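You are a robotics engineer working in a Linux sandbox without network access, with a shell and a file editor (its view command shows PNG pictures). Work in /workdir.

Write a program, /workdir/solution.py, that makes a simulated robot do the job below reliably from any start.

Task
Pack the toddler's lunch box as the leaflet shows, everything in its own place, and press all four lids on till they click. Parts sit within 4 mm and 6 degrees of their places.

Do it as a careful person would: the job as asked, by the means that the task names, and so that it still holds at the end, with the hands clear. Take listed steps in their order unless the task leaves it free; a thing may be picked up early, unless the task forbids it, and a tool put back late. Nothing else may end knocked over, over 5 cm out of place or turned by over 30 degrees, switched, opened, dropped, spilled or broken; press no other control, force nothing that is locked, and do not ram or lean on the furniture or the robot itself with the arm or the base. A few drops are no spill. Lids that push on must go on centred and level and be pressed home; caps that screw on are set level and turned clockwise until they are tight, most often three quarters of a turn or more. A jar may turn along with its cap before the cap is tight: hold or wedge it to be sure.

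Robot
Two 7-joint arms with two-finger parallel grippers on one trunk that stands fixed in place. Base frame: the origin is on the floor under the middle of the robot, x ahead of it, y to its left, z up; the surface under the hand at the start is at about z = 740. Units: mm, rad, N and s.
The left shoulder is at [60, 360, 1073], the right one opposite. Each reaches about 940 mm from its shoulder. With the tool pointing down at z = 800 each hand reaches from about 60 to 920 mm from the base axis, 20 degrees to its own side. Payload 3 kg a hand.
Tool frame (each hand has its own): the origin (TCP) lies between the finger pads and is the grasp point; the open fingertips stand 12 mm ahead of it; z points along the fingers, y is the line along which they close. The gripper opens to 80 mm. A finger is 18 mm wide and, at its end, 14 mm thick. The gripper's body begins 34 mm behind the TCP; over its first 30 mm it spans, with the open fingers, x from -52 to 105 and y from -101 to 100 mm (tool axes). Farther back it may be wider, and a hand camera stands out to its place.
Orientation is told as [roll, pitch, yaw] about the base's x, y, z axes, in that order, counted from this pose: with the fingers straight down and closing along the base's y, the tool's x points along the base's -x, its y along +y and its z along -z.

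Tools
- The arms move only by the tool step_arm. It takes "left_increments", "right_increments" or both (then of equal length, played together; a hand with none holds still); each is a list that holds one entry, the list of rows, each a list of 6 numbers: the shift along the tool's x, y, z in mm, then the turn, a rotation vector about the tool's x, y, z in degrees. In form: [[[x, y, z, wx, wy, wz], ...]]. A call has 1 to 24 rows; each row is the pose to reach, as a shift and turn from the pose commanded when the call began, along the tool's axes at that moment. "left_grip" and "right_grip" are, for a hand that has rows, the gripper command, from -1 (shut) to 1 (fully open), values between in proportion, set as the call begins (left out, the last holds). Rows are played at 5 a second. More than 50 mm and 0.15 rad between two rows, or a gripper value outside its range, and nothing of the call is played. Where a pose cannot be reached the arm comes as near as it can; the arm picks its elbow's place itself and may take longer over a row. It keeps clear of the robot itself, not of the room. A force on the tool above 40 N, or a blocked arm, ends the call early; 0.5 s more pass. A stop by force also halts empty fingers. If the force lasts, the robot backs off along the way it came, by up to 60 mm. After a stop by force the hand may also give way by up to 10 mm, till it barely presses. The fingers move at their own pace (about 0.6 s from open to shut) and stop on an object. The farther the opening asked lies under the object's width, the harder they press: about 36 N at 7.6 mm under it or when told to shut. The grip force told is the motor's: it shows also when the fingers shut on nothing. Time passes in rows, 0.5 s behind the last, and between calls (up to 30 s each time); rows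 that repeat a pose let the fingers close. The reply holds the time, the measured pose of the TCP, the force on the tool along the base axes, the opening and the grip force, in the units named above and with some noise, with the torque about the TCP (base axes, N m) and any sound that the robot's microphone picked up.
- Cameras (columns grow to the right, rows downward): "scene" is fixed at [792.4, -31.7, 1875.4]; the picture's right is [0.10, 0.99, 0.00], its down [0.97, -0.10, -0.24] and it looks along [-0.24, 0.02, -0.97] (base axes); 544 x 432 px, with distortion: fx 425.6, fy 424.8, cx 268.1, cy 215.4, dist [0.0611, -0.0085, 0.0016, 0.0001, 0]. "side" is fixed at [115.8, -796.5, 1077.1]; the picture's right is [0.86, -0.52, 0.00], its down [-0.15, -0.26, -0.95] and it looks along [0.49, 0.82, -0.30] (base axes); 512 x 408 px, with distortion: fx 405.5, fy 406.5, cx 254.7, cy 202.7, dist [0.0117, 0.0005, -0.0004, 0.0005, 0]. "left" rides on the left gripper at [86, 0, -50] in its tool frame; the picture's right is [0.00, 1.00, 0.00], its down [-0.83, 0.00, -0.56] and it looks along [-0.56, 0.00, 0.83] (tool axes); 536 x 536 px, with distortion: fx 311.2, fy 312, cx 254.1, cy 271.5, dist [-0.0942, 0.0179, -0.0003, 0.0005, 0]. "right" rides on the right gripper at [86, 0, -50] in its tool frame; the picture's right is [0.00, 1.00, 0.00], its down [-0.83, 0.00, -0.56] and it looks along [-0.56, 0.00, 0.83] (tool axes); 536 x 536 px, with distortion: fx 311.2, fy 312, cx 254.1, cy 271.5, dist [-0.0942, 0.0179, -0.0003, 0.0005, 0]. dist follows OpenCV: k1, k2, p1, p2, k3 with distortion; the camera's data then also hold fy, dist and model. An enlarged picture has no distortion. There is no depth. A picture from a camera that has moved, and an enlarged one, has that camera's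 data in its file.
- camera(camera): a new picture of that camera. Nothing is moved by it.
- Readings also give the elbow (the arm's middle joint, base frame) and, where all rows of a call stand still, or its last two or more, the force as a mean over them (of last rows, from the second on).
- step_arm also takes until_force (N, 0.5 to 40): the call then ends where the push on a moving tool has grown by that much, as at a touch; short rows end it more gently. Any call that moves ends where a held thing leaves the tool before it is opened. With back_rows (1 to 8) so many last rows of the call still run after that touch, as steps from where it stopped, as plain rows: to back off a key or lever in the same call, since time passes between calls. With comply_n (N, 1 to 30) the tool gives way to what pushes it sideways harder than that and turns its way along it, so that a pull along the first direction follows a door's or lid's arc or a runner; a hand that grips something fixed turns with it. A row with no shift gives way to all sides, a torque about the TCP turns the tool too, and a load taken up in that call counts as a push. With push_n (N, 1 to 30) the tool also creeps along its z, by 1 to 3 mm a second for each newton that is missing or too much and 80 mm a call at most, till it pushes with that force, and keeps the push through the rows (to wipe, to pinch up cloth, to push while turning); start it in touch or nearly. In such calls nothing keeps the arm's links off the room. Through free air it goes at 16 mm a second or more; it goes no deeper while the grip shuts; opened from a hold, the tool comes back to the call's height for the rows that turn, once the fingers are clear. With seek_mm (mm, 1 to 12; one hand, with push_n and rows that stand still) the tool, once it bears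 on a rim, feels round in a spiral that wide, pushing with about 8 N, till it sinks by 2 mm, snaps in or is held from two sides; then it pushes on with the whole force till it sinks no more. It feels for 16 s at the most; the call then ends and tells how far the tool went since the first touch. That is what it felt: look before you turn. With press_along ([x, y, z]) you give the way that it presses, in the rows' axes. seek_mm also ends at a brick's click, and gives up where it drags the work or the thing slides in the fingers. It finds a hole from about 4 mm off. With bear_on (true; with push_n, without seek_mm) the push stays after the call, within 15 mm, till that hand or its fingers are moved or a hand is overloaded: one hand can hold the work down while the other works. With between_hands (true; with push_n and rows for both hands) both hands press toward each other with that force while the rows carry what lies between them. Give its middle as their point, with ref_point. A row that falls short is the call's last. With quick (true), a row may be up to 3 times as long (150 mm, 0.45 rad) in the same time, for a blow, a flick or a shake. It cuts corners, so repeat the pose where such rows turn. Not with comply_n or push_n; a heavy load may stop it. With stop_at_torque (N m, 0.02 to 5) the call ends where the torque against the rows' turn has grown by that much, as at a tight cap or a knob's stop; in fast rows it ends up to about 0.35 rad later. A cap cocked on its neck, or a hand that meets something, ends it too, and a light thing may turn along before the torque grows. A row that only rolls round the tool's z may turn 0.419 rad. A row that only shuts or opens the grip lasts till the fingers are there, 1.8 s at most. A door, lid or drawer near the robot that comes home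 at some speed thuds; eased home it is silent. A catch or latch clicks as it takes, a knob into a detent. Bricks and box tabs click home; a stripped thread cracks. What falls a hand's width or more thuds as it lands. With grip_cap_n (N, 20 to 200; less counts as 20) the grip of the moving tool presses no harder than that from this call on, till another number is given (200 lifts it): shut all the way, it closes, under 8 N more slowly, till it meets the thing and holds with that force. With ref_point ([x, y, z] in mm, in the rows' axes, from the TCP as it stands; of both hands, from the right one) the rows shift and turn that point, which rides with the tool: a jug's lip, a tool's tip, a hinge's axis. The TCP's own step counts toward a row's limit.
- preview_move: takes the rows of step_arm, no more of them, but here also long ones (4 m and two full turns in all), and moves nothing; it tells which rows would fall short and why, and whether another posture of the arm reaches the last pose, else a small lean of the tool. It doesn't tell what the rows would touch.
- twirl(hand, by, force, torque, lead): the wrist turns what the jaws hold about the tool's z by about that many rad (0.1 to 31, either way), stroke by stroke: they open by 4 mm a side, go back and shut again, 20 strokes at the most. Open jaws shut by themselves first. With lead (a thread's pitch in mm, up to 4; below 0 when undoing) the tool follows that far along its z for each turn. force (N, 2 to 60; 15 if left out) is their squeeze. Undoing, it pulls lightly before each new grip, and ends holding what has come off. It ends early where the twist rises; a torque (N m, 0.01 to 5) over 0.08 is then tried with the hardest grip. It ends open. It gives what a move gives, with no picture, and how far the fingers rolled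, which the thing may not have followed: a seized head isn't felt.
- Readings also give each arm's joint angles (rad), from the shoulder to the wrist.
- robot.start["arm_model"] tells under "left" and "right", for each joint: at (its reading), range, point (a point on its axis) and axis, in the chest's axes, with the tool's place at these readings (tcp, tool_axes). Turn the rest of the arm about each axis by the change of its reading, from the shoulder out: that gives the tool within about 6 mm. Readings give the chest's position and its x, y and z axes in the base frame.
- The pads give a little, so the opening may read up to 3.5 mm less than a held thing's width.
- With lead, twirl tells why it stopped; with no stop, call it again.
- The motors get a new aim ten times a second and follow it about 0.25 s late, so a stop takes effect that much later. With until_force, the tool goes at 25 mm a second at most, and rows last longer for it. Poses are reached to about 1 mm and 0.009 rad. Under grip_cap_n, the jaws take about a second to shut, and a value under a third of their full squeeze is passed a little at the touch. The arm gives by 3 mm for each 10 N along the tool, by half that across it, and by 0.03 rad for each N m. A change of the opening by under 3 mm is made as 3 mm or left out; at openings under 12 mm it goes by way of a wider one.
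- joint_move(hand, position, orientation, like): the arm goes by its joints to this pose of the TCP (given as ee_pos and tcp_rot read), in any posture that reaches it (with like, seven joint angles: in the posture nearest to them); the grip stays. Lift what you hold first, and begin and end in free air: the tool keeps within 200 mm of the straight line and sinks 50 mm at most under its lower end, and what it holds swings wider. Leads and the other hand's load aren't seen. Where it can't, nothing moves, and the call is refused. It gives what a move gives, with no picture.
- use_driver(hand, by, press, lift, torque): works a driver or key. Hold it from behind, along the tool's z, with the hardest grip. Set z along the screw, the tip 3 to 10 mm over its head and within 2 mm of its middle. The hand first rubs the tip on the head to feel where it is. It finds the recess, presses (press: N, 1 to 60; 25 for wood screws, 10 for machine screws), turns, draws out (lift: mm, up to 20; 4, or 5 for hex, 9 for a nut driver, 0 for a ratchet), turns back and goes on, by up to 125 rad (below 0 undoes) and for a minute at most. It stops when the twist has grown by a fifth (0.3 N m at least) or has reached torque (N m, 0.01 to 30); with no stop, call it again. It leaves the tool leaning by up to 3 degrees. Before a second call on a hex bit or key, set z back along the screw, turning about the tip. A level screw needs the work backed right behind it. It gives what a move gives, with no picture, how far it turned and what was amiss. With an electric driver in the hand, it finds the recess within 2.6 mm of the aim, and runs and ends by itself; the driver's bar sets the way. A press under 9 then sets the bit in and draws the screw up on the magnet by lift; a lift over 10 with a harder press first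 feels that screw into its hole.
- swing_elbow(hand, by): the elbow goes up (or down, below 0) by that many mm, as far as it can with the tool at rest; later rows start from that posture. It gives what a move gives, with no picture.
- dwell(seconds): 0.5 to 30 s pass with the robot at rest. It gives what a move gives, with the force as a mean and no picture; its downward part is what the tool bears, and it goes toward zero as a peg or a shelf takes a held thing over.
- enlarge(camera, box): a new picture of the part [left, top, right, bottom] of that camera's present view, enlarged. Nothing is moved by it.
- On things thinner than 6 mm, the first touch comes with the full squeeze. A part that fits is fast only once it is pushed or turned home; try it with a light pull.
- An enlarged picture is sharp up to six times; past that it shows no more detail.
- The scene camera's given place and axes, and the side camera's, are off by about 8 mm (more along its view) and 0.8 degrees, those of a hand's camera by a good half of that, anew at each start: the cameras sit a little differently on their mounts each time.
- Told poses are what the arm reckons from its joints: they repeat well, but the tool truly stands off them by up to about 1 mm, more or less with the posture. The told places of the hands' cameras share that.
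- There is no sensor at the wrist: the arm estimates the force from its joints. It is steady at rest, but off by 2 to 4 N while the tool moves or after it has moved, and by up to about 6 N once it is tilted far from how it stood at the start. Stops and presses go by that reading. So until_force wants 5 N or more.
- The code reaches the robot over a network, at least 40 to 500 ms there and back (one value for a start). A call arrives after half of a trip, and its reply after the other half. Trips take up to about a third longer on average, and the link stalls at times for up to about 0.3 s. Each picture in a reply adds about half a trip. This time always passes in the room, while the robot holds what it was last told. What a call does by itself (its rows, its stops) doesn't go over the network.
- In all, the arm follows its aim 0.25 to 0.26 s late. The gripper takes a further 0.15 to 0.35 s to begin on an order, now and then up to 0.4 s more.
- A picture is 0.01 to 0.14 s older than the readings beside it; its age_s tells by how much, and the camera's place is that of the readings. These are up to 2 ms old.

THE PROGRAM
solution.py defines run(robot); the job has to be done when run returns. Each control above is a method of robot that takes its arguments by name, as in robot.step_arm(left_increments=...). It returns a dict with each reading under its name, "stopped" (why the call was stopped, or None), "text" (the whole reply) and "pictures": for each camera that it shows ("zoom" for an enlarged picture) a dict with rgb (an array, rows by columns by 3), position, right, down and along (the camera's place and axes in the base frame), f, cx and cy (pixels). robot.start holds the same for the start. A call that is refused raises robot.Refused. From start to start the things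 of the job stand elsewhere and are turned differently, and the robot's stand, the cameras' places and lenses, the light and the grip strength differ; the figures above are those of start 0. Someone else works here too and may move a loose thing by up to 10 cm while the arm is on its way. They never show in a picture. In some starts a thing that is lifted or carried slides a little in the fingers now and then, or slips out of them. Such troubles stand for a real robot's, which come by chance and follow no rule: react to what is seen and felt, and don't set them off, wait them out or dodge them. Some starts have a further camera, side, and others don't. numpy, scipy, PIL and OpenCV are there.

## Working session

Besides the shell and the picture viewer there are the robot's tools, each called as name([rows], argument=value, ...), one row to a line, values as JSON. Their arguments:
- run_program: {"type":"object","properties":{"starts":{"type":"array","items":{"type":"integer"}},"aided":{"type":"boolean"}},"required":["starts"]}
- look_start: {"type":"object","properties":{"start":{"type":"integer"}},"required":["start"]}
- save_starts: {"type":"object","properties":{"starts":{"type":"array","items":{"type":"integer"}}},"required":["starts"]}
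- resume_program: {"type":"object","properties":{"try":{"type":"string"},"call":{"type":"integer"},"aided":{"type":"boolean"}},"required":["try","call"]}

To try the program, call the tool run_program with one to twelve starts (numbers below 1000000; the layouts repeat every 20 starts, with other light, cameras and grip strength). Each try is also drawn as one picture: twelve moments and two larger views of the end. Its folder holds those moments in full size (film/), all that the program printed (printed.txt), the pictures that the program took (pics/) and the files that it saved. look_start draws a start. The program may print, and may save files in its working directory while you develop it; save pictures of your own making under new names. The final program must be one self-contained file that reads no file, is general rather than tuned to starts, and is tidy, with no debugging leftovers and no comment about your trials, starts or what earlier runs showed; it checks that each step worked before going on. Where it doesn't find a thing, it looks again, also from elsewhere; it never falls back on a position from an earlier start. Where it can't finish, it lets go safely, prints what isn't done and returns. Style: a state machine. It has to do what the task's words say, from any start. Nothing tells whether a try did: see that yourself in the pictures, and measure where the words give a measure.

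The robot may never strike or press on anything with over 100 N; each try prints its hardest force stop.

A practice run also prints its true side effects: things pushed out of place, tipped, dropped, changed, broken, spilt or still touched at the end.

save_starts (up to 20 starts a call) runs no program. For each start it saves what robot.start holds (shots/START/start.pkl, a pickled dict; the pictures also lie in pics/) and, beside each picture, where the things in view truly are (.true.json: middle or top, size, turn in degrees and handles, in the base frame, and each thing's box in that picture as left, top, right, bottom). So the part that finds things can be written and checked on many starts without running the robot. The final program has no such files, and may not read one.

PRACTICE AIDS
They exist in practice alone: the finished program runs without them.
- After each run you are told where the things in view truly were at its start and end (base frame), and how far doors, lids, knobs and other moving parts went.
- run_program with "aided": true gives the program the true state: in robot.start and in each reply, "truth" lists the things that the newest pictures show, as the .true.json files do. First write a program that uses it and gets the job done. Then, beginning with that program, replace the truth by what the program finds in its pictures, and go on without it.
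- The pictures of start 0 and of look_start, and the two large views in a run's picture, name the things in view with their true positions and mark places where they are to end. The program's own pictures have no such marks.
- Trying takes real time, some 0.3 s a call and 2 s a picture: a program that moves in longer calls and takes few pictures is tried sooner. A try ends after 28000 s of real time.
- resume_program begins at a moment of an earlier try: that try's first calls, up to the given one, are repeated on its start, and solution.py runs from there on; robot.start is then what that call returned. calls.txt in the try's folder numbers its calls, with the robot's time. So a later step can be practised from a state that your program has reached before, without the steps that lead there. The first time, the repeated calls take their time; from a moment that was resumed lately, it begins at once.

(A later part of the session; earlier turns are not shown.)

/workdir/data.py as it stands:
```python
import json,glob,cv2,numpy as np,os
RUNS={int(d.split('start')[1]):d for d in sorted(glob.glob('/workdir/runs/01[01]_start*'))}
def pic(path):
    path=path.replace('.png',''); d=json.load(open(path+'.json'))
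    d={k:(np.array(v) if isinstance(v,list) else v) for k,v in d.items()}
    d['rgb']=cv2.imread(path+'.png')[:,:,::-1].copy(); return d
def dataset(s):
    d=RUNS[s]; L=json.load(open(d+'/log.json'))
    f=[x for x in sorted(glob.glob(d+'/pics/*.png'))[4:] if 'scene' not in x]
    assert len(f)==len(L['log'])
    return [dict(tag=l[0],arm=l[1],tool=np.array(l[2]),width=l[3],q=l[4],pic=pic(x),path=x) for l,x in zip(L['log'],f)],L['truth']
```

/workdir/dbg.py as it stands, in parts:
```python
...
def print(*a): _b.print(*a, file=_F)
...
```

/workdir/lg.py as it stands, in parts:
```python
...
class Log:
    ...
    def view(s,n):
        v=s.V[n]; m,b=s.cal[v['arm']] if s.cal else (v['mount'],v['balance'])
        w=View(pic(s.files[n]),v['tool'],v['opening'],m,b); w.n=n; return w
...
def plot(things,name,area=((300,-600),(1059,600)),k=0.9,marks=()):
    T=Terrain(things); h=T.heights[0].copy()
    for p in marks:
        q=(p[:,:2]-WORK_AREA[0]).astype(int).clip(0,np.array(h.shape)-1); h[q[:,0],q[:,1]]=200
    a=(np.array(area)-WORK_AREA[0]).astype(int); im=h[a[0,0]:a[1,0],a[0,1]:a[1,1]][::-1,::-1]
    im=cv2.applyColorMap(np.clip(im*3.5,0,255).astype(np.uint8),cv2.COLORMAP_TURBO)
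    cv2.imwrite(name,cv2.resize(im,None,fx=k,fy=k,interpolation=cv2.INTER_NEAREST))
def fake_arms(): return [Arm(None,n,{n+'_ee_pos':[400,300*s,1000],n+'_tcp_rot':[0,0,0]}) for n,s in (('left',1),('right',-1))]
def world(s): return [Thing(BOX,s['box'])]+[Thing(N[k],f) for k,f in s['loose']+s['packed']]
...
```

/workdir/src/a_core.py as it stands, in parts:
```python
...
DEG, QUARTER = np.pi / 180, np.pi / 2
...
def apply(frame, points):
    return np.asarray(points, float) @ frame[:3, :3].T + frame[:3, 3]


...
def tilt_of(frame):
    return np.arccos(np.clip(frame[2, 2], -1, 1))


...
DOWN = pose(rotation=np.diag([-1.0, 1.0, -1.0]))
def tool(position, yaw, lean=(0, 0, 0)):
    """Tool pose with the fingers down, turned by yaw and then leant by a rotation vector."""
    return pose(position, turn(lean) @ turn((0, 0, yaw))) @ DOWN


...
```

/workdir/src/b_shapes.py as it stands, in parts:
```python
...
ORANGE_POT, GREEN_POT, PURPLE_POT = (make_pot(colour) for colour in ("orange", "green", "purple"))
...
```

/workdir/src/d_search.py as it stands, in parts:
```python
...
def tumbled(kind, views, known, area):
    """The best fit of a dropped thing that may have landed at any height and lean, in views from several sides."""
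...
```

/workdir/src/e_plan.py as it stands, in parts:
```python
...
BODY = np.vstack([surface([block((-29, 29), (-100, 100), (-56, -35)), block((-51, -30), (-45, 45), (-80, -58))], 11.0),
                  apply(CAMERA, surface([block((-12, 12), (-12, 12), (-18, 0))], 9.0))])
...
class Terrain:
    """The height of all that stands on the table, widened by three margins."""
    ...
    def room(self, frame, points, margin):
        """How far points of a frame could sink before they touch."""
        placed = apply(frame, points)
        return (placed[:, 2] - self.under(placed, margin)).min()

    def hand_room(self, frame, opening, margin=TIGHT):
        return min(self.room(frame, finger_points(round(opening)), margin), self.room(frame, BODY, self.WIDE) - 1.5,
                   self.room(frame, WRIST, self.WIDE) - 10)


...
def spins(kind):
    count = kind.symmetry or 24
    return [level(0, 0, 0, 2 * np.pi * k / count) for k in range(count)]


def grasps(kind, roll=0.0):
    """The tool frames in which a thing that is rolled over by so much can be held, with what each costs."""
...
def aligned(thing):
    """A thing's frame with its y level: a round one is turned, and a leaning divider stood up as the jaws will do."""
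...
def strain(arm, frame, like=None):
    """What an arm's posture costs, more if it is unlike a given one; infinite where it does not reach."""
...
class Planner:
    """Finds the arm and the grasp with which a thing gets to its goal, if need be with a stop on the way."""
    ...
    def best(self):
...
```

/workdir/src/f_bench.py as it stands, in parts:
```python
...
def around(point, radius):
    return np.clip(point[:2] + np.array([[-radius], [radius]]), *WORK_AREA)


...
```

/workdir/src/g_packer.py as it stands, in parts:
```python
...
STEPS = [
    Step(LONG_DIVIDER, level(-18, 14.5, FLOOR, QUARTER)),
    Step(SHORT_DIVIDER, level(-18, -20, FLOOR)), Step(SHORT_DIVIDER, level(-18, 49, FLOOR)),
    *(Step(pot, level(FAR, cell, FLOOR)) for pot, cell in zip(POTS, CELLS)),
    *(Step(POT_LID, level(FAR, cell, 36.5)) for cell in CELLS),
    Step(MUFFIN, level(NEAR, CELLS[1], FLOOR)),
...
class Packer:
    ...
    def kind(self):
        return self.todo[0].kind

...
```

```bash
cd /workdir && cat runs/078_start387/printed.txt | tail -30; grep -n "" runs/078_start387/dbg.txt | sed -n 1,140p | cut -c1-220
```

```text
1:    calibrate lunch box v17 s0.99 n1165 d[0. 0. 0.] a0.0 err[ 0.7 -1.2 -0.6] y-0.5 t0/0
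2:    calibrate lunch box v32 s0.96 n1115 d[0. 0. 0.] a0.0 err[-0.4  0.1 -0.6] y-0.4 t0/0
3: mounts [array([-5.7,  2.4,  6.4, -0.3,  0.2, -0.2]), array([ 1.7,  3.3,  4.6,  0.1, -0.5,  0.2])] missing {}
4:FIND long divider #32 t62 cpu28 j3 0.1 0.4
5:  plan left c1 at[845.  326.9 764. ] pick t0 c1 o23 l0.0 g(0,p0) place z774 fall0  
6:    relocate long divider v35 s0.99 n92 d[-0.3 -0.1 -0. ] a0.1 err[ 0.7 -0.2  0. ] y-0.2 t0/0
7:    close_in long divider v37 s0.93 n76 d[-0.2  0.  -0. ] a0.1 err[ 0.5 -0.2  0. ] y-0.4 t0/0
8:    grasp #40 w3.4/34.4
9:    load_in_hand long divider v43 s0.85 n62 d[ 0.  -0.   0.2] a0.2 err[ 0.6 -0.2  0.2] y-0.2 t0/0
10:    load_in_hand long divider v43 s0.85 n62 d[-0.  -0.   3.4] a0.4 err[ 0.6 -0.2  0.3] y-0.2 t0/0
11:    follow_box lunch box v43 s0.97 n107 d[ 0.8 -0.3 -0.2] a0.2 err[ 0.4 -0.3 -0.9] y-0.5 t0/0
12:    lower #47 d[ 0.5 -0.4  0.2] w3.4/34.1
13:     #52 l [678.5  44.4 792.1] F[0.5 0.8 1.6] w0.0/24.5 row 10 (left hand): the force on the tool changed by as much as  
14:    follow_box lunch box v55 s0.99 n147 d[ 1.  -0.8  0.1] a0.0 err[ 0.4 -1.1 -0.6] y-0.5 t0/0
15:    measure long divider v55 s0.98 n98 d[0.4 0.9 0. ] a0.4 err[ 1.3 -0.5  0. ] y0.3 t0/0
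16:    CHECK off[0.4 0.9 0. ] TRUE-err[ 0.3 -0.5  0. ] y1.0 t0/0
17:FIND short divider #55 t132 cpu29 j3 0.3 0.1
18:  plan left c2 at[772.8 324.4 764. ] pick t0 c1 o23 l0.0 g(-19,p0) place z774 fall0  
19:    relocate short divider v57 s0.92 n54 d[ 0.3 -0.8  0. ] a0.2 err[ 1.1 -1.4 -0. ] y-0.5 t0/0
20:    close_in short divider v59 s1.00 n53 d[ 0.1  0.2 -0. ] a0.1 err[ 1.2 -1.2 -0. ] y-0.5 t0/0
21:    grasp #62 w3.4/33.6
22:    load_in_hand short divider v65 s0.87 n55 d[-0.9 -1.3 -0. ] a0.1 err[-0.  -1.2  0.2] y-0.3 t0/0
23:    load_in_hand short divider v65 s0.85 n57 d[-0.3 -1.2  1.5] a0.6 err[ 0.6 -1.1 -1.3] y-0.4 t1/0
24:    follow_box lunch box v65 s0.88 n160 d[ 0.2 -0.2 -0.1] a0.0 err[ 0.7 -1.3 -0.8] y-0.5 t0/0
25:    lower #69 d[0.5 0.5 0.1] w3.4/34.5
26:     #74 l [687.   15.4 792.1] F[0.2 0.8 1.8] w0.0/24.7 row 10 (left hand): the force on the tool changed by as much as  
27:    follow_box lunch box v77 s0.99 n203 d[ 0.3  0.2 -0.3] a0.0 err[ 1.  -1.  -0.9] y0.5 t0/0
28:    measure short divider v77 s0.89 n79 d[0.2 0.4 0. ] a0.6 err[ 0.1 -1.4  0. ] y-0.1 t0/0
29:    CHECK off[0.2 0.3 0. ] TRUE-err[-1.3 -0.6  0. ] y0.0 t0/0
30:FIND short divider #77 t172 cpu31 j3 0.0 0.1
31:  plan left c2 at[809.4 325.4 764.1] pick t0 c1 o23 l0.0 g(-19,p0) place z774 fall0  
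32:    relocate short divider v79 s0.98 n72 d[ 0.3  0.  -0.1] a0.3 err[ 0.7 -0.6  0. ] y-0.6 t0/0
33:    close_in short divider v81 s1.00 n54 d[-0.5  0.1 -0. ] a0.1 err[ 0.2 -0.5 -0. ] y-0.6 t0/0
34:    grasp #84 w3.5/34.4
35:    load_in_hand short divider v87 s0.84 n54 d[-0.3 -1.3  0. ] a0.1 err[-0.1 -1.1  0.7] y0.3 t0/0
36:    load_in_hand short divider v87 s0.85 n55 d[ 0.1 -1.3  2.3] a0.6 err[ 0.3 -1.1 -0. ] y0.2 t0/0
37:    follow_box lunch box v87 s0.93 n139 d[ 0.4  0.1 -0.4] a0.1 err[ 1.4 -0.9 -1.1] y0.5 t0/0
38:    lower #91 d[ 0.2 -0.2  0.2] w3.5/34.1
39:     #96 l [684.3  85.  792. ] F[ 0.  -0.3  2.3] w0.0/26.6 row 10 (left hand): the force on the tool changed by as much as  
40:    follow_box lunch box v99 s1.00 n183 d[-0.1 -0.1 -0.1] a0.1 err[ 0.2 -2.  -0.7] y-0.5 t0/0
41:    measure short divider v99 s0.92 n79 d[-0.1 -0.   0. ] a0.2 err[ 0.  -0.8  0. ] y0.4 t0/0
42:    CHECK off[-0.1 -0.1  0. ] TRUE-err[-0.5  1.   0. ] y1.0 t0/0
43:FIND orange pot #99 t213 cpu32 j3 0.0 0.1
44:  plan right c10 at[ 649.7 -138.8  759. ] pick t0 c0 o69 l0.0 g(0,p0) place z793 fall10  
45:    relocate orange pot v102 s1.00 n114 d[-0.6 -0.9  0. ] a1.8 err[-0.9 -0.7  0. ] y0.0 t0/0
46:    close_in orange pot v104 s1.00 n113 d[ 0.2  0.2 -0.1] a0.0 err[-0.7 -0.5 -0.1] y0.0 t0/0
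47:    grasp #107 w47.8/33.3
48:     #108 r [ 649.3 -139.6  855.2] F[1.5 0.9 1.3] w38.1/0.0 row 8 (right hand): the held thing left the tool; the commanded  
49:orange pot: it did not come up with the hand
50:RECOVER orange pot #112 t236 cpu32 j3 0.3 0.3
51:  SEEK [(array([ 632.7, -130.9,  762.3]), 's0.95', True, 'err[-0.3  0.1 -1.7] y0.0 t87/87')] find
52:FIND orange pot #122 t253 cpu34 j3 0.3 0.5
53:orange pot: there is none that a hand can take
54:RECOVER orange pot #122 t253 cpu34 j3 0.3 0.5
55:FIND orange pot #122 t253 cpu34 j3 0.3 0.5
56:     #134 unwind
57:orange pot: there is none that a hand can take
58:RECOVER orange pot #142 t291 cpu35 j3 0.3 0.7
59:FIND orange pot #142 t291 cpu35 j3 0.3 0.7
60:    follow_box lunch box v146 s0.99 n230 d[-0.7  1.8 -0.2] a0.1 err[-0.5 -0.2 -0.9] y-0.4 t0/0
61:orange pot: there is none that a hand can take
62:RECOVER orange pot #148 t302 cpu37 j3 0.3 1.1
63:FIND orange pot #148 t302 cpu37 j3 0.3 1.1
64:     #151 unwind
65:  plan right c10 at[ 633.7 -132.4  759. ] pick t0 c0 o69 l0.0 g(0,p0) place z793 fall10  
66:    relocate orange pot v170 s0.28 n111 d[-1.9 -0.6 -0. ] a144.3 err[-1.2 -2.  -5. ] y0.0 t0/87
67:    relocate orange pot v172 s0.28 n222 d[-2.3 -1.3 -0. ] a32.4 err[-1.6 -2.7 -5. ] y0.0 t0/87
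68:orange pot: it is no longer where it was
69:  SEEK [(array([ 632.9, -130.9,  762.7]), 's0.97', True, 'err[-0.1  0.1 -1.3] y0.0 t88/87')] find
70:FIND orange pot #178 t361 cpu41 j3 0.4 0.5
71:orange pot: there is none that a hand can take
72:RECOVER orange pot #178 t361 cpu41 j3 0.4 0.5
73:FIND orange pot #178 t361 cpu41 j3 0.4 0.5
74:     #190 unwind
75:orange pot: there is none that a hand can take
76:RECOVER orange pot #198 t399 cpu42 j3 0.3 0.6
77:FIND orange pot #198 t399 cpu42 j3 0.3 0.6
78:orange pot: there is none that a hand can take
79:RECOVER orange pot #204 t410 cpu44 j3 0.3 1.0
80:FIND orange pot #204 t410 cpu44 j3 0.3 1.0
81:     #207 unwind
82:orange pot: there is none that a hand can take
83:RECOVER orange pot #224 t450 cpu45 j3 0.4 0.2
84:FIND orange pot #224 t450 cpu45 j3 0.4 0.2
85:orange pot: there is none that a hand can take
86:RECOVER orange pot #230 t461 cpu47 j3 0.4 0.6
87:FIND orange pot #230 t461 cpu47 j3 0.4 0.6
88:     #242 unwind
89:  plan right c10 at[ 633.7 -132.3  759. ] pick t0 c0 o69 l0.0 g(0,p0) place z793 fall10  
90:    relocate orange pot v252 s0.26 n111 d[-2.7 -1.8 -0. ] a0.6 err[-2.  -3.1 -5. ] y0.0 t0/87
91:    relocate orange pot v254 s0.27 n225 d[-1.3 -0.5 -0. ] a45.9 err[-0.6 -1.7 -5. ] y0.0 t0/87
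92:orange pot: it is no longer where it was
93:Not done: orange pot, green pot, purple pot, pot lid, pot lid, pot lid, muffin, rice cake, sandwich, rice cake, sandwich, fork, spoon, ice pack, box lid
94:END #255 t510 cpu49
```

```bash
cd /workdir && cat > q9.py <<'E'
from lg import *
L=Log('078_start387'); s=L.snaps[122]; W=world(s); arms=fake_arms()
t=[x for x in W if x.kind is ORANGE_POT][0]; print(t.frame)
plot(W,'a.png',area=((420,-450),(900,350)),k=1.2,marks=[apply(t.frame,t.kind.points)])
goal=s['box']@STEPS[3].place
P=Planner(arms,W,t,goal)
for a,g,c,p in P.picks: print(a.name,round(c,1),round(p.cost,1),'pitch',round(tilt_of(g@DOWN)/DEG),'tilt',round(tilt_of(p.tool@DOWN)/DEG),p.fall)
print(P.best())
terrain=Terrain(W)
for arm in arms:
  for g,c in grasps(t.kind):
    f=aligned(t)
    for sp in spins(t.kind):
        ex=f@sp@g
        if abs(ex[2,1])<0.45 and ex[2,2]<-0.3:
            print(arm.name,round(np.degrees(np.arctan2(g[0,2],-g[2,2]))),'tilt',round(tilt_of(ex@DOWN)/DEG),'y',round(ex[2,1],2),'strain',round(strain(arm,ex),1),[round(terrain.hand_room(ex,o),1) for o in (69,64,59)], round(terrain.room(ex,BODY,8),1)) if abs(ex[2,1])<.1 else 0
E
python q9.py
```

```text
Traceback (most recent call last):
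  File "/workdir/q9.py", line 3, in <module>
    t=[x for x in W if x.kind is ORANGE_POT][0]; print(t.frame)
      ~~~~~~~~~~~~~~~~~~~~~~~~~~~~~~~~~~~~~~^^^
IndexError: list index out of range
```

View /workdir/a.png

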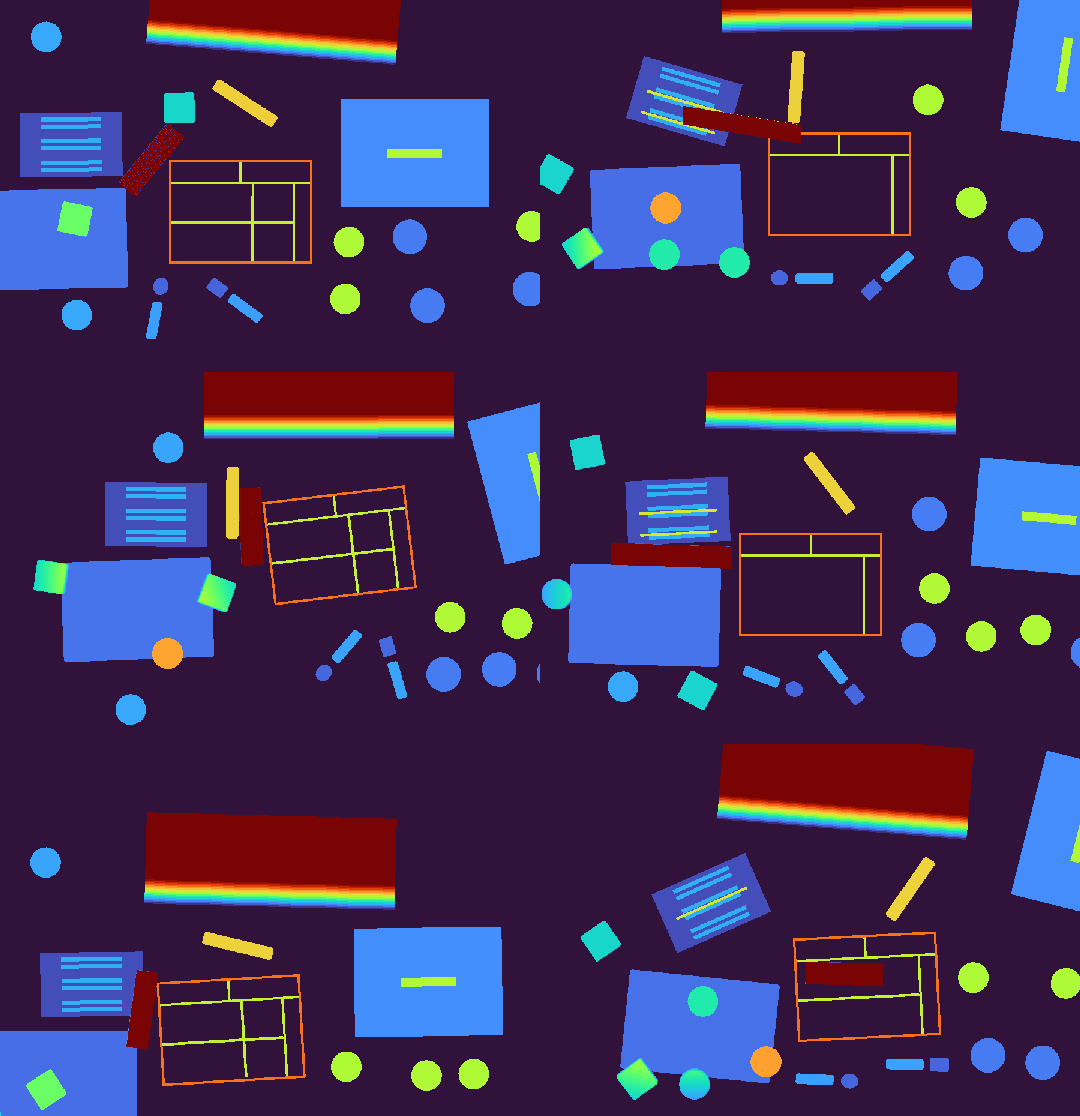

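```bash
cd /workdir && cat > q9.py <<'E'
from lg import *
L=Log('078_start387'); s=L.snaps[122]; W=world(s); arms=fake_arms()
V=[L.view(m) for m,v in L.V.items() if v['state']=='seek_dropped' and m<=122]
t=tumbled(ORANGE_POT,V,W,around(np.array([633,-131.]),130)); print(t.frame,t.score); W.append(t)
plot(W,'a.png',area=((420,-450),(900,350)),k=1.2,marks=[apply(t.frame,t.kind.points)])
goal=s['box']@STEPS[3].place
P=Planner(arms,W,t,goal)
for a,g,c,p in P.picks: print(a.name,round(c,1),round(p.cost,1),'pitch',round(tilt_of(g@DOWN)/DEG),'tilt',round(tilt_of(p.tool@DOWN)/DEG),p.fall)
print(P.best())
terrain=Terrain(W)
for arm in arms:
  for g,c in grasps(t.kind):
    f=aligned(t)
    for sp in spins(t.kind):
        ex=f@sp@g
        if abs(ex[2,1])<0.45 and ex[2,2]<-0.3:
            print(arm.name,round(np.degrees(np.arctan2(g[0,2],-g[2,2]))),'tilt',round(tilt_of(ex@DOWN)/DEG),'y',round(ex[2,1],2),'strain',round(strain(arm,ex),1),[round(terrain.hand_room(ex,o),1) for o in (69,64,59)], round(terrain.room(ex,BODY,8),1)) if abs(ex[2,1])<.1 else 0
E
python q9.py
```

```text
[[  -0.1   -0.5   -0.9  649.2]
 [  -0.2   -0.9    0.5 -140.2]
 [  -1.     0.2    0.1  761.3]
 [   0.     0.     0.     1. ]] 0.9537418029525063
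None
left 88 tilt 1 y -0.0 strain 3.2 [np.float64(-37.5), np.float64(-37.5), np.float64(-37.5)] 9.1
left 80 tilt 7 y -0.0 strain 5.0 [np.float64(-38.4), np.float64(-38.4), np.float64(-38.4)] 5.8
left 72 tilt 15 y -0.0 strain 7.4 [np.float64(-39.6), np.float64(-39.6), np.float64(-39.6)] 0.7
left 64 tilt 23 y -0.0 strain 9.8 [np.float64(-40.5), np.float64(-40.5), np.float64(-40.5)] -5.1
left 56 tilt 31 y -0.0 strain 17.0 [np.float64(-41.4), np.float64(-41.4), np.float64(-41.4)] -11.4
left 48 tilt 39 y -0.0 strain 26.6 [np.float64(-42.1), np.float64(-42.1), np.float64(-42.1)] -18.1
left 40 tilt 47 y -0.0 strain inf [np.float64(-42.6), np.float64(-42.6), np.float64(-42.6)] -25.1
left 32 tilt 55 y -0.0 strain inf [np.float64(-43.0), np.float64(-43.0), np.float64(-43.0)] -32.5
left 24 tilt 63 y -0.0 strain inf [np.float64(-43.3), np.float64(-43.3), np.float64(-43.3)] -39.8
left 16 tilt 71 y -0.0 strain inf [np.float64(-48.4), np.float64(-48.4), np.float64(-48.4)] -46.9
left -16 tilt 71 y -0.0 strain inf [np.float64(-73.0), np.float64(-73.0), np.float64(-73.0)] -71.5
left -24 tilt 63 y -0.0 strain inf [np.float64(-58.8), np.float64(-58.8), np.float64(-58.8)] -57.3
left -32 tilt 55 y -0.0 strain inf [np.float64(-43.5), np.float64(-43.5), np.float64(-43.5)] -42.0
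left -40 tilt 47 y -0.0 strain inf [np.float64(-42.6), np.float64(-42.6), np.float64(-42.6)] -27.9
left -48 tilt 39 y -0.0 strain 25.2 [np.float64(-42.1), np.float64(-42.1), np.float64(-42.1)] -18.1
left -56 tilt 31 y -0.0 strain 15.7 [np.float64(-41.4), np.float64(-41.4), np.float64(-41.4)] -11.4
left -64 tilt 23 y -0.0 strain 8.5 [np.float64(-40.5), np.float64(-40.5), np.float64(-40.5)] -5.1
left -72 tilt 15 y -0.0 strain 6.1 [np.float64(-39.6), np.float64(-39.6), np.float64(-39.6)] 0.7
left -80 tilt 7 y -0.0 strain 3.7 [np.float64(-38.4), np.float64(-38.4), np.float64(-38.4)] 5.8
left -88 tilt 1 y -0.0 strain 1.9 [np.float64(-37.5), np.float64(-37.5), np.float64(-37.5)] 9.1
right 88 tilt 1 y -0.0 strain 2.0 [np.float64(-37.5), np.float64(-37.5), np.float64(-37.5)] 9.1
right 80 tilt 7 y -0.0 strain 3.8 [np.float64(-38.4), np.float64(-38.4), np.float64(-38.4)] 5.8
right 72 tilt 15 y -0.0 strain 6.2 [np.float64(-39.6), np.float64(-39.6), np.float64(-39.6)] 0.7
right 64 tilt 23 y -0.0 strain 8.6 [np.float64(-40.5), np.float64(-40.5), np.float64(-40.5)] -5.1
right 56 tilt 31 y -0.0 strain 12.6 [np.float64(-41.4), np.float64(-41.4), np.float64(-41.4)] -11.4
right 48 tilt 39 y -0.0 strain 17.9 [np.float64(-42.1), np.float64(-42.1), np.float64(-42.1)] -18.1
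right 40 tilt 47 y -0.0 strain 22.8 [np.float64(-42.6), np.float64(-42.6), np.float64(-42.6)] -25.1
right 32 tilt 55 y -0.0 strain inf [np.float64(-43.0), np.float64(-43.0), np.float64(-43.0)] -32.5
right 24 tilt 63 y -0.0 strain inf [np.float64(-43.3), np.float64(-43.3), np.float64(-43.3)] -39.8
right 16 tilt 71 y -0.0 strain inf [np.float64(-48.4), np.float64(-48.4), np.float64(-48.4)] -46.9
right -16 tilt 71 y -0.0 strain inf [np.float64(-73.0), np.float64(-73.0), np.float64(-73.0)] -71.5
right -24 tilt 63 y -0.0 strain inf [np.float64(-58.8), np.float64(-58.8), np.float64(-58.8)] -57.3
right -32 tilt 55 y -0.0 strain inf [np.float64(-43.5), np.float64(-43.5), np.float64(-43.5)] -42.0
right -40 tilt 47 y -0.0 strain 23.1 [np.float64(-42.6), np.float64(-42.6), np.float64(-42.6)] -27.9
right -48 tilt 39 y -0.0 strain 18.2 [np.float64(-42.1), np.float64(-42.1), np.float64(-42.1)] -18.1
right -56 tilt 31 y -0.0 strain 12.9 [np.float64(-41.4), np.float64(-41.4), np.float64(-41.4)] -11.4
right -64 tilt 23 y -0.0 strain 8.8 [np.float64(-40.5), np.float64(-40.5), np.float64(-40.5)] -5.1
right -72 tilt 15 y -0.0 strain 6.4 [np.float64(-39.6), np.float64(-39.6), np.float64(-39.6)] 0.7
right -80 tilt 7 y -0.0 strain 4.0 [np.float64(-38.4), np.float64(-38.4), np.float64(-38.4)] 5.8
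right -88 tilt 1 y -0.0 strain 2.2 [np.float64(-37.5), np.float64(-37.5), np.float64(-37.5)] 9.1
```

View /workdir/a.png

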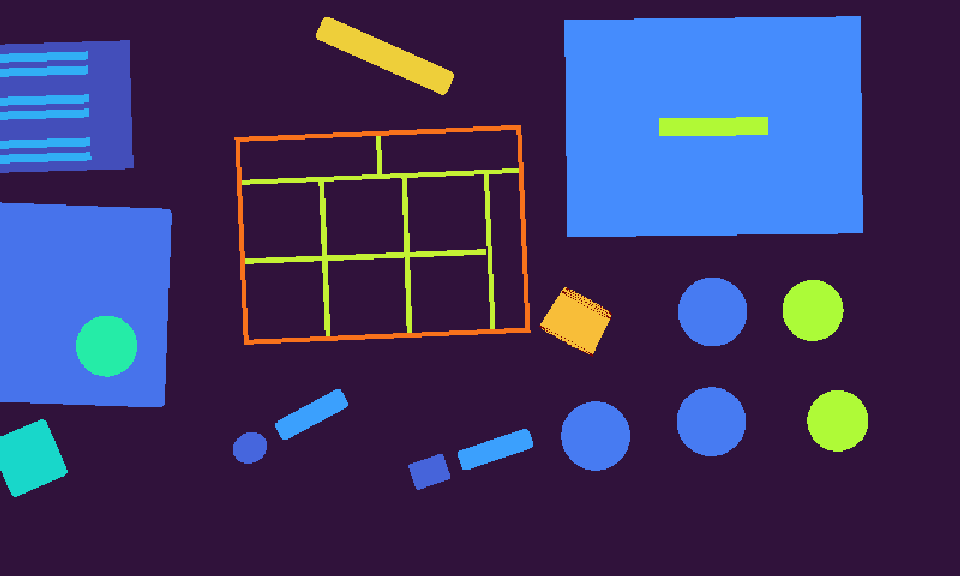

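```bash
cd /workdir && sed -n 256,290p src/e_plan.py; grep -n "class Thing" -A62 src/c_vision.py | head -90; grep -h -A3 "RECOVER .* pot #" runs/*/dbg.txt | grep SEEK | sed 's/.*t\([0-9]*\/[0-9]*\).*/\1/' | sort | uniq -c | sort -rn | head -20
```

```text
    """The handiest Drag by this arm, or None. The box is drawn with the fingers astride its leading wall."""
    kind, long = thing.kind, thing.kind.size[0] > 100
    opening, along = 20 if long else 28 if kind in (MUFFIN, *POTS) else 0, -18 if kind in CUTLERY else 0
    if kind is BOX:
        opening, along = 14, np.copysign(84.5, (inverse(thing.frame) @ goal)[0, 3])
    start = raised_to(thing.straightened, goal[2, 3])
    top = level(*thing.middle[:2], apply(start, kind.hulls[0][0])[:, 2].max(), np.arctan2(start[1, 0], start[0, 0]))
    heading, outward = unit(goal[:3, 3] - start[:3, 3]), np.cross(unit((start[:3, 3] - arm.shoulder) * (1, 1, 0)), UP)
    pace = 8 if kind is BOX else 1 + gap(start, goal) / 30      # drawn slowly, the box would let its contents creep
    axes, yaws, asides = [outward], range(0, 360, 15), (0,)
    if long and thing.roll:
        axes, yaws, asides = [outward, top[:3, 0], -top[:3, 0]], (90, 270, 82, 262, 98, 278), (0, -10, 10)
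    elif long:
        yaws, asides = (90, 270), (0, -4, 4)
    for lean, axis in product(np.arange(0, 50, 8) * DEG, axes):
        options = []
        for yaw, aside in product(yaws, asides):
            hand = tool((0, 0, 0), yaw_of(top) + yaw * DEG, lean * axis)
            fingers = apply(hand, finger_points(opening))
            tips = fingers[fingers[:, 2] < fingers[:, 2].min() + 0.5].mean(0)
            hand = shifted(hand, apply(top, (along, aside, 0)) - tips)
            ends = hand, goal @ inverse(start) @ hand
            cost = strain(arm, ends[0], arm.pose) + strain(arm, ends[1]) + abs(aside)
            if cost < np.inf and min(terrain.hand_room(end, opening, 0) for end in ends) > 2:
                cramped = min(terrain.hand_room(end, opening) for end in ends) < 2
                rocking = abs(hand[:3, 0] @ heading) * (kind is MUFFIN)     # unless a finger is ahead and one behind
                cost += 100 * cramped + 150 * rocking
                options.append((cost, Drag(arm, goal, *ends, opening, HOLDS[kind].bite, pace)))
        if options:
            return min(options, key=lambda option: option[0])[1]
    return None


def handy(arms, thing, terrain, lean=25 * DEG):
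    """Whether a hand that leans by less than this can take a thing with ease."""
228:class Thing:
229-    kind: Kind
230-    frame: np.ndarray
231-    score: float = 0.0      # the share of its outline that the pictures bear out
232-    seen: int = 0           # how many outline points were in view
233-    perched: bool = False   # whether it rests in the box or on another part
234-
235-    @property
236-    def middle(self):
237-        return apply(self.frame, self.kind.middle)
238-
239-    @property
240-    def overturned(self):
241-        """Whether it is a long thing on its side, back or end."""
242-        return self.kind in LONG and tilt_of(self.frame) > 45 * DEG
243-
244-    @property
245-    def roll(self):
246-        """How far a long thing that lies is rolled over, in whole quarter turns."""
247-        along, across, up = self.frame[2, :3]
248-        return QUARTER * round(np.arctan2(across, up) / QUARTER) if self.kind in LONG and abs(along) < 0.8 else 0.0
249-
250-    @property
251-    def straightened(self):
252-        """Its frame without its lean; a round thing that has fallen over keeps that."""
253-        if not self.kind.symmetry and tilt_of(self.frame) > 35 * DEG:
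254-            return self.frame
255-        axis = self.frame[:3, abs(self.frame[2, :3]).argmax()]
256-        return moved(self.frame, np.r_[0, 0, 0, -lean_of(axis * np.sign(axis[2]))], self.kind.middle)
257-
258-    @property
259-    def leans(self):
260-        return bool(angle_between(self.frame, self.straightened) > 3 * DEG)
261-
262-    @property
263-    def footprint(self):
264-        return cv2.convexHull(apply(self.frame, self.kind.points)[:, :2].astype(np.float32))
265-
266-    @property
267-    def trust(self):
268-        """The score, less where little of the outline was in view."""
269-        return self.score * self.seen / (self.seen + 60)
270-
271-
272-def fit(kind, frame, views, prior, reaches=(8, 6, 4, 3, 2, 1.5), screens=()):
273-    """Moves a thing from this frame until its outline lies on the edges in the views.
274-
275-    prior(frame) gives further residuals that say where the thing can be.
276-    """
277-    for reach in reaches:
278-        sets = [(match(kind, frame, view, reach, screens), view) for view in views]
279-        edges = np.vstack([found for found, _ in sets])
280-        if len(edges) < 8:
281-            return Thing(kind, frame)
282-        change = adjust(
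283-            lambda c: np.concatenate([misses(found, moved(frame, c, kind.middle), view) for found, view in sets]),
284-            np.array([0.05] * 3 + [0.001] * 3), 0.3 * edges[:, 8], np.maximum(0.6 * reach / edges[:, 7], 1.2),
285-            lambda c: prior(moved(frame, c, kind.middle)))
286-        frame = moved(frame, change, kind.middle)
287-    edges = np.vstack([match(kind, frame, view, 2.0, screens) for view in views])
288-    near = abs(edges[:, 9]) < np.maximum(1.0 / edges[:, 7], 1.2)
289-    return Thing(kind, frame, float((near * edges[:, 8]).sum() / max(len(edges), 30)), len(edges))
290-
     24 0/0
      1 87/87
      1 17/17
```

```bash
cd /workdir && cat src/d_search.py; cat hk_box.txt; cat dbg.py
```

```text
# ----------------------------------------------------------------------------- finding

GRID = 3.0
CREDIBLE = 0.38
WORK_AREA = np.array([[240.0, -720.0], [1060.0, 720.0]])


def covers(footprint, point, margin=0.0):
    return cv2.pointPolygonTest(footprint, tuple(map(float, point[:2])), True) > -margin


def plan_view(colour, height, views, area):
    """How strongly the views show a colour at each place of a level plane."""
    x, y = np.mgrid[area[0, 0]:area[1, 0]:GRID, area[0, 1]:area[1, 1]:GRID]
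    points = np.c_[x.ravel(), y.ravel(), np.full(x.size, height)]
    total, weights = np.zeros(x.shape), np.full(x.shape, 0.03)
    for view in views:
        pixels = view.project(points)[0].reshape(*x.shape, 2)
        steepness = ((view.eye[2] - height) / np.linalg.norm(points - view.eye, axis=1)).reshape(x.shape)
        weight = view.sample(view.field, pixels) * steepness ** 4
        table = np.median(view.contrast(colour)[view.field > 0][::16])
        total += weight * np.maximum(view.sample(view.contrast(colour), pixels) - table, -0.1)
        weights += weight
    return (total / weights).astype(np.float32)


def stencil(kind, frame):
    """A filter that answers to a thing's footprint standing out from its surround."""
    half = int(np.linalg.norm(kind.size[:2]) / 2 / GRID) + 9
    inside = np.zeros((2 * half + 1,) * 2, np.uint8)
    for points, colour in kind.hulls:
        if colour == kind.colour:
            corners = (apply(frame, points)[:, 1::-1] / GRID + half) * 16
            cv2.fillConvexPoly(inside, cv2.convexHull(corners.astype(np.int32)), 1, shift=4)
    smear = int((0.55 * kind.size[2] - kind.size[1]) / 2 / GRID)
    if smear > 0:
        inside = cv2.dilate(inside, disc(smear))
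    away = cv2.distanceTransform(1 - inside, cv2.DIST_L2, 3)
    core = (inside > 0) & (cv2.distanceTransform(inside, cv2.DIST_L2, 3) < 7)
    surround = (away > 1) & (away < 6)
    return (core / core.sum() - surround / surround.sum()).astype(np.float32)


def guesses(kind, rest, views, area, number, taken, floor=TABLE):
    """The likeliest frames on a floor, away from the taken footprints, for a thing that lies in this way."""
    coloured = apply(rest, np.vstack([points for points, colour in kind.hulls if colour == kind.colour]))
    rest = shifted(rest, (coloured.min(0) + coloured.max(0)) * (-0.5, -0.5, 0))
    image = plan_view(kind.colour, floor + (RIM if kind is BOX else min(coloured[:, 2].max(), 22) + 2), views, area)
    order = kind.symmetry if tilt_of(rest) < 0.1 else 1
    step = np.clip(14 / max(kind.size[:2]), 4 * DEG, 30 * DEG)
    yaws = np.arange(0, 2 * np.pi / order, step) if order else [0.0]
    answers = np.array([cv2.filter2D(image, -1, stencil(kind, level(0, 0, 0, yaw) @ rest)) for yaw in yaws])
    best = answers.max(0)
    peaks = np.argwhere((best == cv2.dilate(best, np.ones((9, 9)))) & (best > 0.1))
    peaks = [peak for peak in peaks if not any(covers(footprint, area[0] + GRID * peak) for footprint in taken)]
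    frames = []
    for i, j in sorted(peaks, key=lambda peak: -best[tuple(peak)])[:number]:
        yaw = yaws[answers[:, i, j].argmax()]
        turns = [0] if order != 1 else [0, np.pi] if kind.symmetry else np.arange(8) * np.pi / 4
        frames += [level(*(area[0] + GRID * np.array([i, j])), floor, yaw + extra) @ rest for extra in turns]
    return frames


def best_views(kind, frame, views, number=4):
    """The views that show most of a thing, and from nearest."""
    points = apply(frame, kind.points[::max(len(kind.points) // 24, 1)])
    merits = [view.sees(points).mean() ** 2 / np.linalg.norm(view.eye - frame[:3, 3]) for view in views]
    return [views[k] for k in np.argsort(merits)[::-1][:number] if merits[k] > 0.1 * max(merits)]


def footings(kind, frame, supports):
    """The ways in which a thing at this place may rest: on the table, on a support, or against its edge.

    Yields each as a starting frame, its prior and the handicap of its score.
    """
    middle = apply(frame, kind.middle)
    base = shifted(frame, UP * (TABLE - apply(frame, kind.points)[:, 2].min()))
    on_table = True
    for support in supports:
        local, half = apply(inverse(support.frame), middle)[:2], support.kind.size[:2] / 2
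        outward = local - np.clip(local, -half + 6, half - 6)
        beyond, height = (abs(local) - half).max(), support.kind.size[2]
        on_table &= beyond > -6
        if beyond < 6:
            start = shifted(base, UP * height)
            yield start, resting(kind, start), 0.0
        nearest = (abs(apply(inverse(support.frame) @ frame, kind.points)[:, :2]) - half).max(1).min()
        if beyond > -6 and nearest < 8 and kind.size[0] < 150:
            down = unit(support.frame[:3, :2] @ outward)
            slope = np.arctan2(height, max(kind.size[:2]) * 0.75)
            start = moved(base, np.r_[0, 0, height * 0.7, slope * np.cross(UP, down)], kind.middle)
            yield start, resting(kind, start, 2.0, 0.1), 0.03
    if on_table:
        yield base, resting(kind, base), 0.0


def settle(kind, frame, views, supports, screens=(), reaches=(10, 6, 4, 2.5, 1.5)):
    """The best fit of a thing near this frame."""
    views = best_views(kind, frame, views)
    fits = [Thing(kind, frame)]
    for way_round in (frame, frame @ END_FOR_END)[:1 + (kind in CUTLERY)] if views else ():
        for start, prior, handicap in footings(kind, way_round, supports):
            fits.append(fit(kind, start, views, prior, reaches, screens))
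            fits[-1].score -= handicap
    return max(fits, key=lambda thing: thing.score)


def search(kind, views, known=(), area=WORK_AREA):
    """All that looks like this kind of thing in the views, apart from the known things; the best first."""
    supports = [thing for thing in known if thing.kind in SUPPORTS]
    screens = [thing for thing in known if thing.kind in (BOX, RACK)]
    taken = [thing.footprint for thing in known if thing.kind not in SUPPORTS]
    number = kind.count + (9 if kind.colour in PALE else 3)
    reaches = (25, 15, 10, 6, 4, 2.5, 1.5) if kind.size[0] > 150 else (10, 6, 4, 2.5, 1.5)
    frames = [frame for rest in kind.rests for frame in guesses(kind, rest, views, area, number, taken)]
    if kind in DIVIDERS:
        frames += [rack.frame @ level(0, y, 0) for rack in supports if rack.kind is RACK for y in SLOTS]
    found = [settle(kind, frame, views, supports, screens, reaches) for frame in frames]
    if kind is BOX:     # its narrow compartments are so dark that a fit may leave them out
        found += [settle(kind, thing.frame @ level(x, y, 0), views, supports, screens, reaches)
                  for thing in sorted(found, key=lambda thing: -thing.trust)[:3:2] if thing.score < 0.85
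                  for x, y in ((35, 0), (-35, 0), (0, 35), (0, -35))]
    return sorted(found, key=lambda thing: -thing.trust)


def tumbled(kind, views, known, area):
    """The best fit of a dropped thing that may have landed at any height and lean, in views from several sides."""
    def apart(found):       # beside another divider, a poor or upright fit has only found that one's edges
        return 10 if kind not in DIVIDERS else 80 if found.score < 0.65 else 10 if found.overturned else 30

    alike = [thing for thing in known if thing.kind.colour == kind.colour or {thing.kind.colour, kind.colour} <= set(PALE)]
    screens = [thing for thing in known if thing.kind in (BOX, RACK, *DIVIDERS)]
    fits = [Thing(kind, np.eye(4))]
    for floor, rest in product(TABLE + np.array([4, 24, 44]), kind.landings):
        taken = [thing.footprint for thing in alike if thing.middle[2] > floor - 10]
        for frame in guesses(kind, rest, views, area, 3, taken, floor):
            found = fit(kind, frame, views, resting(kind, frame, 15, 0.4), (14, 10, 7, 5, 3, 2, 1.5), screens)
            if (apply(found.frame, kind.points)[:, 2].min() > TABLE - 3
                    and all(np.linalg.norm(found.middle - thing.middle) > apart(found) for thing in alike)):
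                if kind is ICE_PACK and found.frame[2, 2] < 0:      # its outline is the same upside down
                    found.frame = rolled(found.frame, kind, np.pi)
                found.perched = True
                fits.append(found)
    return max(fits, key=lambda thing: thing.trust)


def overlap(first, second):
    """Whether two fitted things claim the same room."""
    return (first.kind in SUPPORTS) == (second.kind in SUPPORTS) and (
        covers(first.footprint, second.middle, 6) or covers(second.footprint, first.middle, 6))


def discover(wanted, views, known, area=WORK_AREA):
    """Looks for as many things of each kind as wanted says, apart from the known ones."""
    found = []
    for group in ((BOX, LEAFLET, COVER, BOARD, RACK), PARTS):
        fits = [thing for kind in group if wanted.get(kind) for thing in search(kind, views, known + found, area)]
        for thing in sorted(fits, key=lambda thing: -thing.trust):
            if (thing.trust > CREDIBLE and sum(other.kind is thing.kind for other in found) < wanted[thing.kind]
                    and not any(overlap(thing, other) for other in known + found)):
                found.append(thing)
    return found
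PRE='''
import random
rnd=random.Random(int(P.robot.start['left_ee_pos'][0]*10))
_carry=Packer.carry; done=[]
DROP={2:(0.7,1.05),3:(0.8,1.05),4:(0.8,1.05)}
def carry(s):
    n=len(s.todo)
    if n in DROP and n not in done and s.plan.spot is None:
        done.append(n); a=s.arm; frac=min(rnd.uniform(*DROP[n]),1)
        b.rise(a,s.load)
        corners=route(a, shifted(s.plan.place.tool,UP*12), a.opening, s.load, Terrain(b.things,RIM))
        fr=[f for p,q in zip([a.pose]+corners[:-2],corners[:-1]) for f in a.line(p,q,12)]; k=max(int(frac*len(fr))-6,0)
        a.move(*fr[:k+1:3]); w=a.opening; a.move(fr[min(k+8,len(fr)-1)],opening=w+12,step=30); a.grip(s.plan.hold.squeeze)
        raise Fault('emulated drop %.2f at %s'%(frac,a.pose[:3,3]))
    return _carry(s)
Packer.carry=carry
'''


# ---- development hooks (not part of the final program)
import time as _t, pickle as _pk, traceback as _tb
np.set_printoptions(precision=1, suppress=True, linewidth=200)
_S = dict(n=0, views=[], fits=[], truth=[], depth=0, P=None)
_NM = {'long divider':'long divider','short divider':'short divider','purple pot':'purple snack pot','green pot':'green snack pot','orange pot':'orange snack pot',
 'sandwich':'sandwich square','rice cake':'rice cake','muffin':'mini muffin','ice pack':'ice pack','spoon':'chunky spoon','fork':'chunky fork','pot lid':'snack pot lid','lunch box':'lunch box'}
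import builtins as _b
_F = open('dbg.txt', 'w', buffering=1)
def print(*a): _b.print(*a, file=_F)
class _R:
    def __init__(s, r): s._r = r; s.start = r.start; s.Refused = r.Refused
    def __getattr__(s, k):
        f = getattr(s._r, k)
        def g(**a):
            _S['n'] += 1
            try: r = f(**a)
            except Exception as e: print('   !!', k, e); raise
            if 'truth' in r and k in ('camera', 'enlarge'): _S['truth'] = r['truth']
            if k == 'enlarge': _S.setdefault('zooms', {})[_S['n']] = r['pictures']['zoom']
            if k == 'joint_move': print('     #%d unwind' % _S['n'])
            if k == 'step_arm':
                h = 'left' if 'left_increments' in a else 'right'
                ex = [l[:150] for l in r['text'].split('\n') if not l.startswith(('left_', 'right_', 'chest', 'clock', 'stop', 'truth')) and 'joints allow' not in l and l.strip()]
                if r['stopped'] or ex or 'push_n' in a:
                    print('     #%d %s %s F%s w%.1f/%.1f %s %s' % (_S['n'], h[0], np.array(r[h+'_ee_pos']), np.array(r[h+'_ft_force']), r[h+'_grip_width'], r[h+'_grip_force'], (r['stopped'] or '')[11:75], ex or ''))
            return r
        return g
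def _err(kind, frame):
    c = [t for t in _S['truth'] if t['name'] == _NM.get(kind.name)]
    if not c: return ''
    m = apply(frame, kind.middle); t = min(c, key=lambda t: np.linalg.norm(m - t['centre']))
    y = wrap(yaw_of(frame) - t['yaw']*DEG, np.pi/(2 if kind in (SANDWICH, BOX) else 1))/DEG if kind.symmetry else 0
    if kind is POT_LID and np.linalg.norm(m - t['centre']) > 30: return ''
    return 'err%s y%.1f t%.0f/%d' % (m - t['centre'], y, tilt_of(frame)/DEG, t['tilt'])
_look = Bench.look; View.n = -1
def _lk(s, arm):
    v = _look(s, arm); v.n = _S['n']
    _S['views'].append(dict(n=v.n, arm=arm.name, tool=v.tool, opening=arm.opening, mount=arm.mount, balance=arm.balance, truth=_S['truth'], state=_S.get('state'), kind=_S['P'].kind.name if _S['P'].todo else None,
        in_hand=_S['P'].in_hand, things=[(t.kind.name, t.frame.copy(), t in s.packed) for t in s.things]))
    return v
Bench.look = _lk
import sys as _sys
def _wrapfit(name):
    f0 = globals()[name]
    def f(kind, frame, views, *a, **k):
        who = _sys._getframe(1).f_code.co_name
        r = f0(kind, frame, views, *a, **k)
        if who == '<genexpr>' or who == '<listcomp>': who = _sys._getframe(2).f_code.co_name
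        if who not in ('settle', 'search', 'review', 'tumbled') or who == 'review' and r.score < .25 and r.seen > 50:
            _S['fits'].append((who, kind.name, frame, r.frame, r.score, [v.n for v in views]))
            print('    %s %s v%s s%.2f n%d d%s a%.1f %s' % (who, kind.name, views[-1].n, r.score, r.seen, r.middle - apply(frame, kind.middle), angle_between(r.frame, frame)/DEG, _err(kind, r.frame)))
        return r
    globals()[name] = f
_wrapfit('fit'); _wrapfit('settle')
_sn = snugness
def snugness(t, v, s):
    r = _sn(t, v, s); print('  SIDE %s roll %.0f %.2f+%.2f=%.2f %s' % (t.kind.name, t.roll/DEG, t.score, r, t.score + r, _err(t.kind, t.frame)[-8:])); return r
def _wrapstate(name):
    f0 = getattr(Packer, name)
    def f(s):
        _S['state'] = name
        if name in ('find', 'recover'): print('%s %s #%d t%.0f cpu%.0f' % (name.upper(), s.kind.name if s.todo else '', _S['n'], s.bench.readings.get('clock', 0), _t.process_time()), 'j3 %.1f %.1f' % tuple(a.wound for a in s.bench.arms))
        if name in ('find',): _dump(s)
        try: r = f0(s)
        except (Fault, s.robot.Refused): raise
        except Exception: print(_tb.format_exc()); raise SystemExit
        p = s.plan
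        if name == 'survey': print(' mounts', [a.mount*[1,1,1,57,57,57] for a in s.bench.arms], 'missing', {k.name: n for k, n in s.bench.missing().items() if n})
        if name == 'draw_clear': print('  DRAWN CLEAR')
        if name == 'make_room' and r.__name__ == 'choose': print('  DRAWN BOX', s.box_drawn)
        if name in ('choose', 'make_room', 'improvise') and r.__name__ == 'approach': print('  plan %s c%.0f at%s pick t%.0f c%.0f o%.0f l%.1f g(%.0f,p%.0f) place z%.0f fall%.0f %s' % (p.arm.name, p.cost, p.thing.middle, tilt_of(p.pick.tool@DOWN)/DEG, p.pick.cost, p.pick.opening, p.pick.fall, p.grasp[0,3], tilt_of(p.grasp@DOWN)/DEG, p.place.tool[2,3], p.place.fall, '' if p.spot is None else 'VIA %s' % p.spot[:3,3]), 'PINCH' * bool(p.pinch))
        if name == 'seek_dropped': print('  SEEK', [(t.middle, 's%.2f'%t.score, t.perched, _err(t.kind, t.frame)) for t in s.bench.things if t.kind is s.kind], r.__name__)
        if name == 'hand_over': print('  HANDED', p.arm.name, p.arm.pose[:3,3], 'w%.1f/%.1f' % (p.arm.opening, p.arm.read('grip_force')))
        if name == 'nudge': print('  NUDGE', r.__name__)
        if name == 'grasp': print('    grasp #%d w%.1f/%.1f' % (_S['n'], p.arm.opening, p.arm.read('grip_force')))
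        if name == 'lower': print('    lower #%d d%s w%.1f/%.1f' % (_S['n'], p.arm.pose[:3,3]-p.place.tool[:3,3], p.arm.opening, p.arm.read('grip_force')))
        if name == 'check':
            l = inverse(s.bench.box.frame) @ p.thing.frame; st = s.todo[0]
            o = '    CHECK off%s' % (l[:3,3]-st.place[:3,3])
            B = [t for t in _S['truth'] if t['name'] == 'lunch box']; c = [t for t in _S['truth'] if t['name'] == _NM.get(p.thing.kind.name)]
            if B and c:
                y = yaw_of(s.bench.box.frame); g = level(*B[0]['centre'][:2], TABLE, y + wrap(B[0]['yaw']*DEG - y, np.pi/2)) @ st.place
                o += ' TRUE-' + _err(p.thing.kind, g)
            print(o)
        return r
    f.__name__ = name
    setattr(Packer, name, f)
for _n in [n for n, v in vars(Packer).items() if callable(v) and n[0] != '_' and n != 'run' and v.__code__.co_argcount == 1 and n not in ('placed', 'touch_top', 'holding')]: _wrapstate(_n)
def _dump(s):
    b = s.bench
    _S.setdefault('snaps', {})[_S['n']] = dict(todo=len(s.todo), box=b.box.frame.copy(), loose=[(t.kind.name, t.frame.copy()) for t in b.loose], packed=[(t.kind.name, t.frame.copy()) for t in b.packed], arms=[(a.mount, a.balance) for a in b.arms])
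def run(robot):
    P = _S['P'] = Packer(_R(robot))
    try:
        if 'RESUME' in globals():
            N = {k.name: k for k in KINDS}; d, n = RESUME; z = _pk.loads(bytes.fromhex(d)); b = P.bench; _S['n'] = n
            P.todo = P.todo[-z['todo']:]; b.box = Thing(BOX, z['box']); b.loose = [Thing(N[k], f) for k, f in z['loose']]; b.packed = [Thing(N[k], f) for k, f in z['packed']]
            for a, (m, bl) in zip(b.arms, z['arms']): a.mount, a.balance = m, bl
            P.find_box = P.find; b.ground = cv2.convexHull(np.vstack([t.footprint for t in b.things]))
            if 'HOOK' in globals(): exec(HOOK, dict(globals(), P=P, b=b))
        if 'ONLY' in globals(): P.todo = P.todo[:ONLY]
        if 'PRE' in globals(): exec(PRE, dict(globals(), P=P, b=P.bench))
        P.run()
    except BaseException: print(_tb.format_exc()[-300:])
    print('END #%d t%.0f cpu%.0f' % (_S['n'], P.bench.readings.get('clock', 0), _t.process_time()))
    _pk.dump(dict(left=len(P.todo), views=_S['views'], fits=_S['fits'], snaps=_S.get('snaps'), zooms=_S.get('zooms')), open('log.pkl', 'wb'))
```

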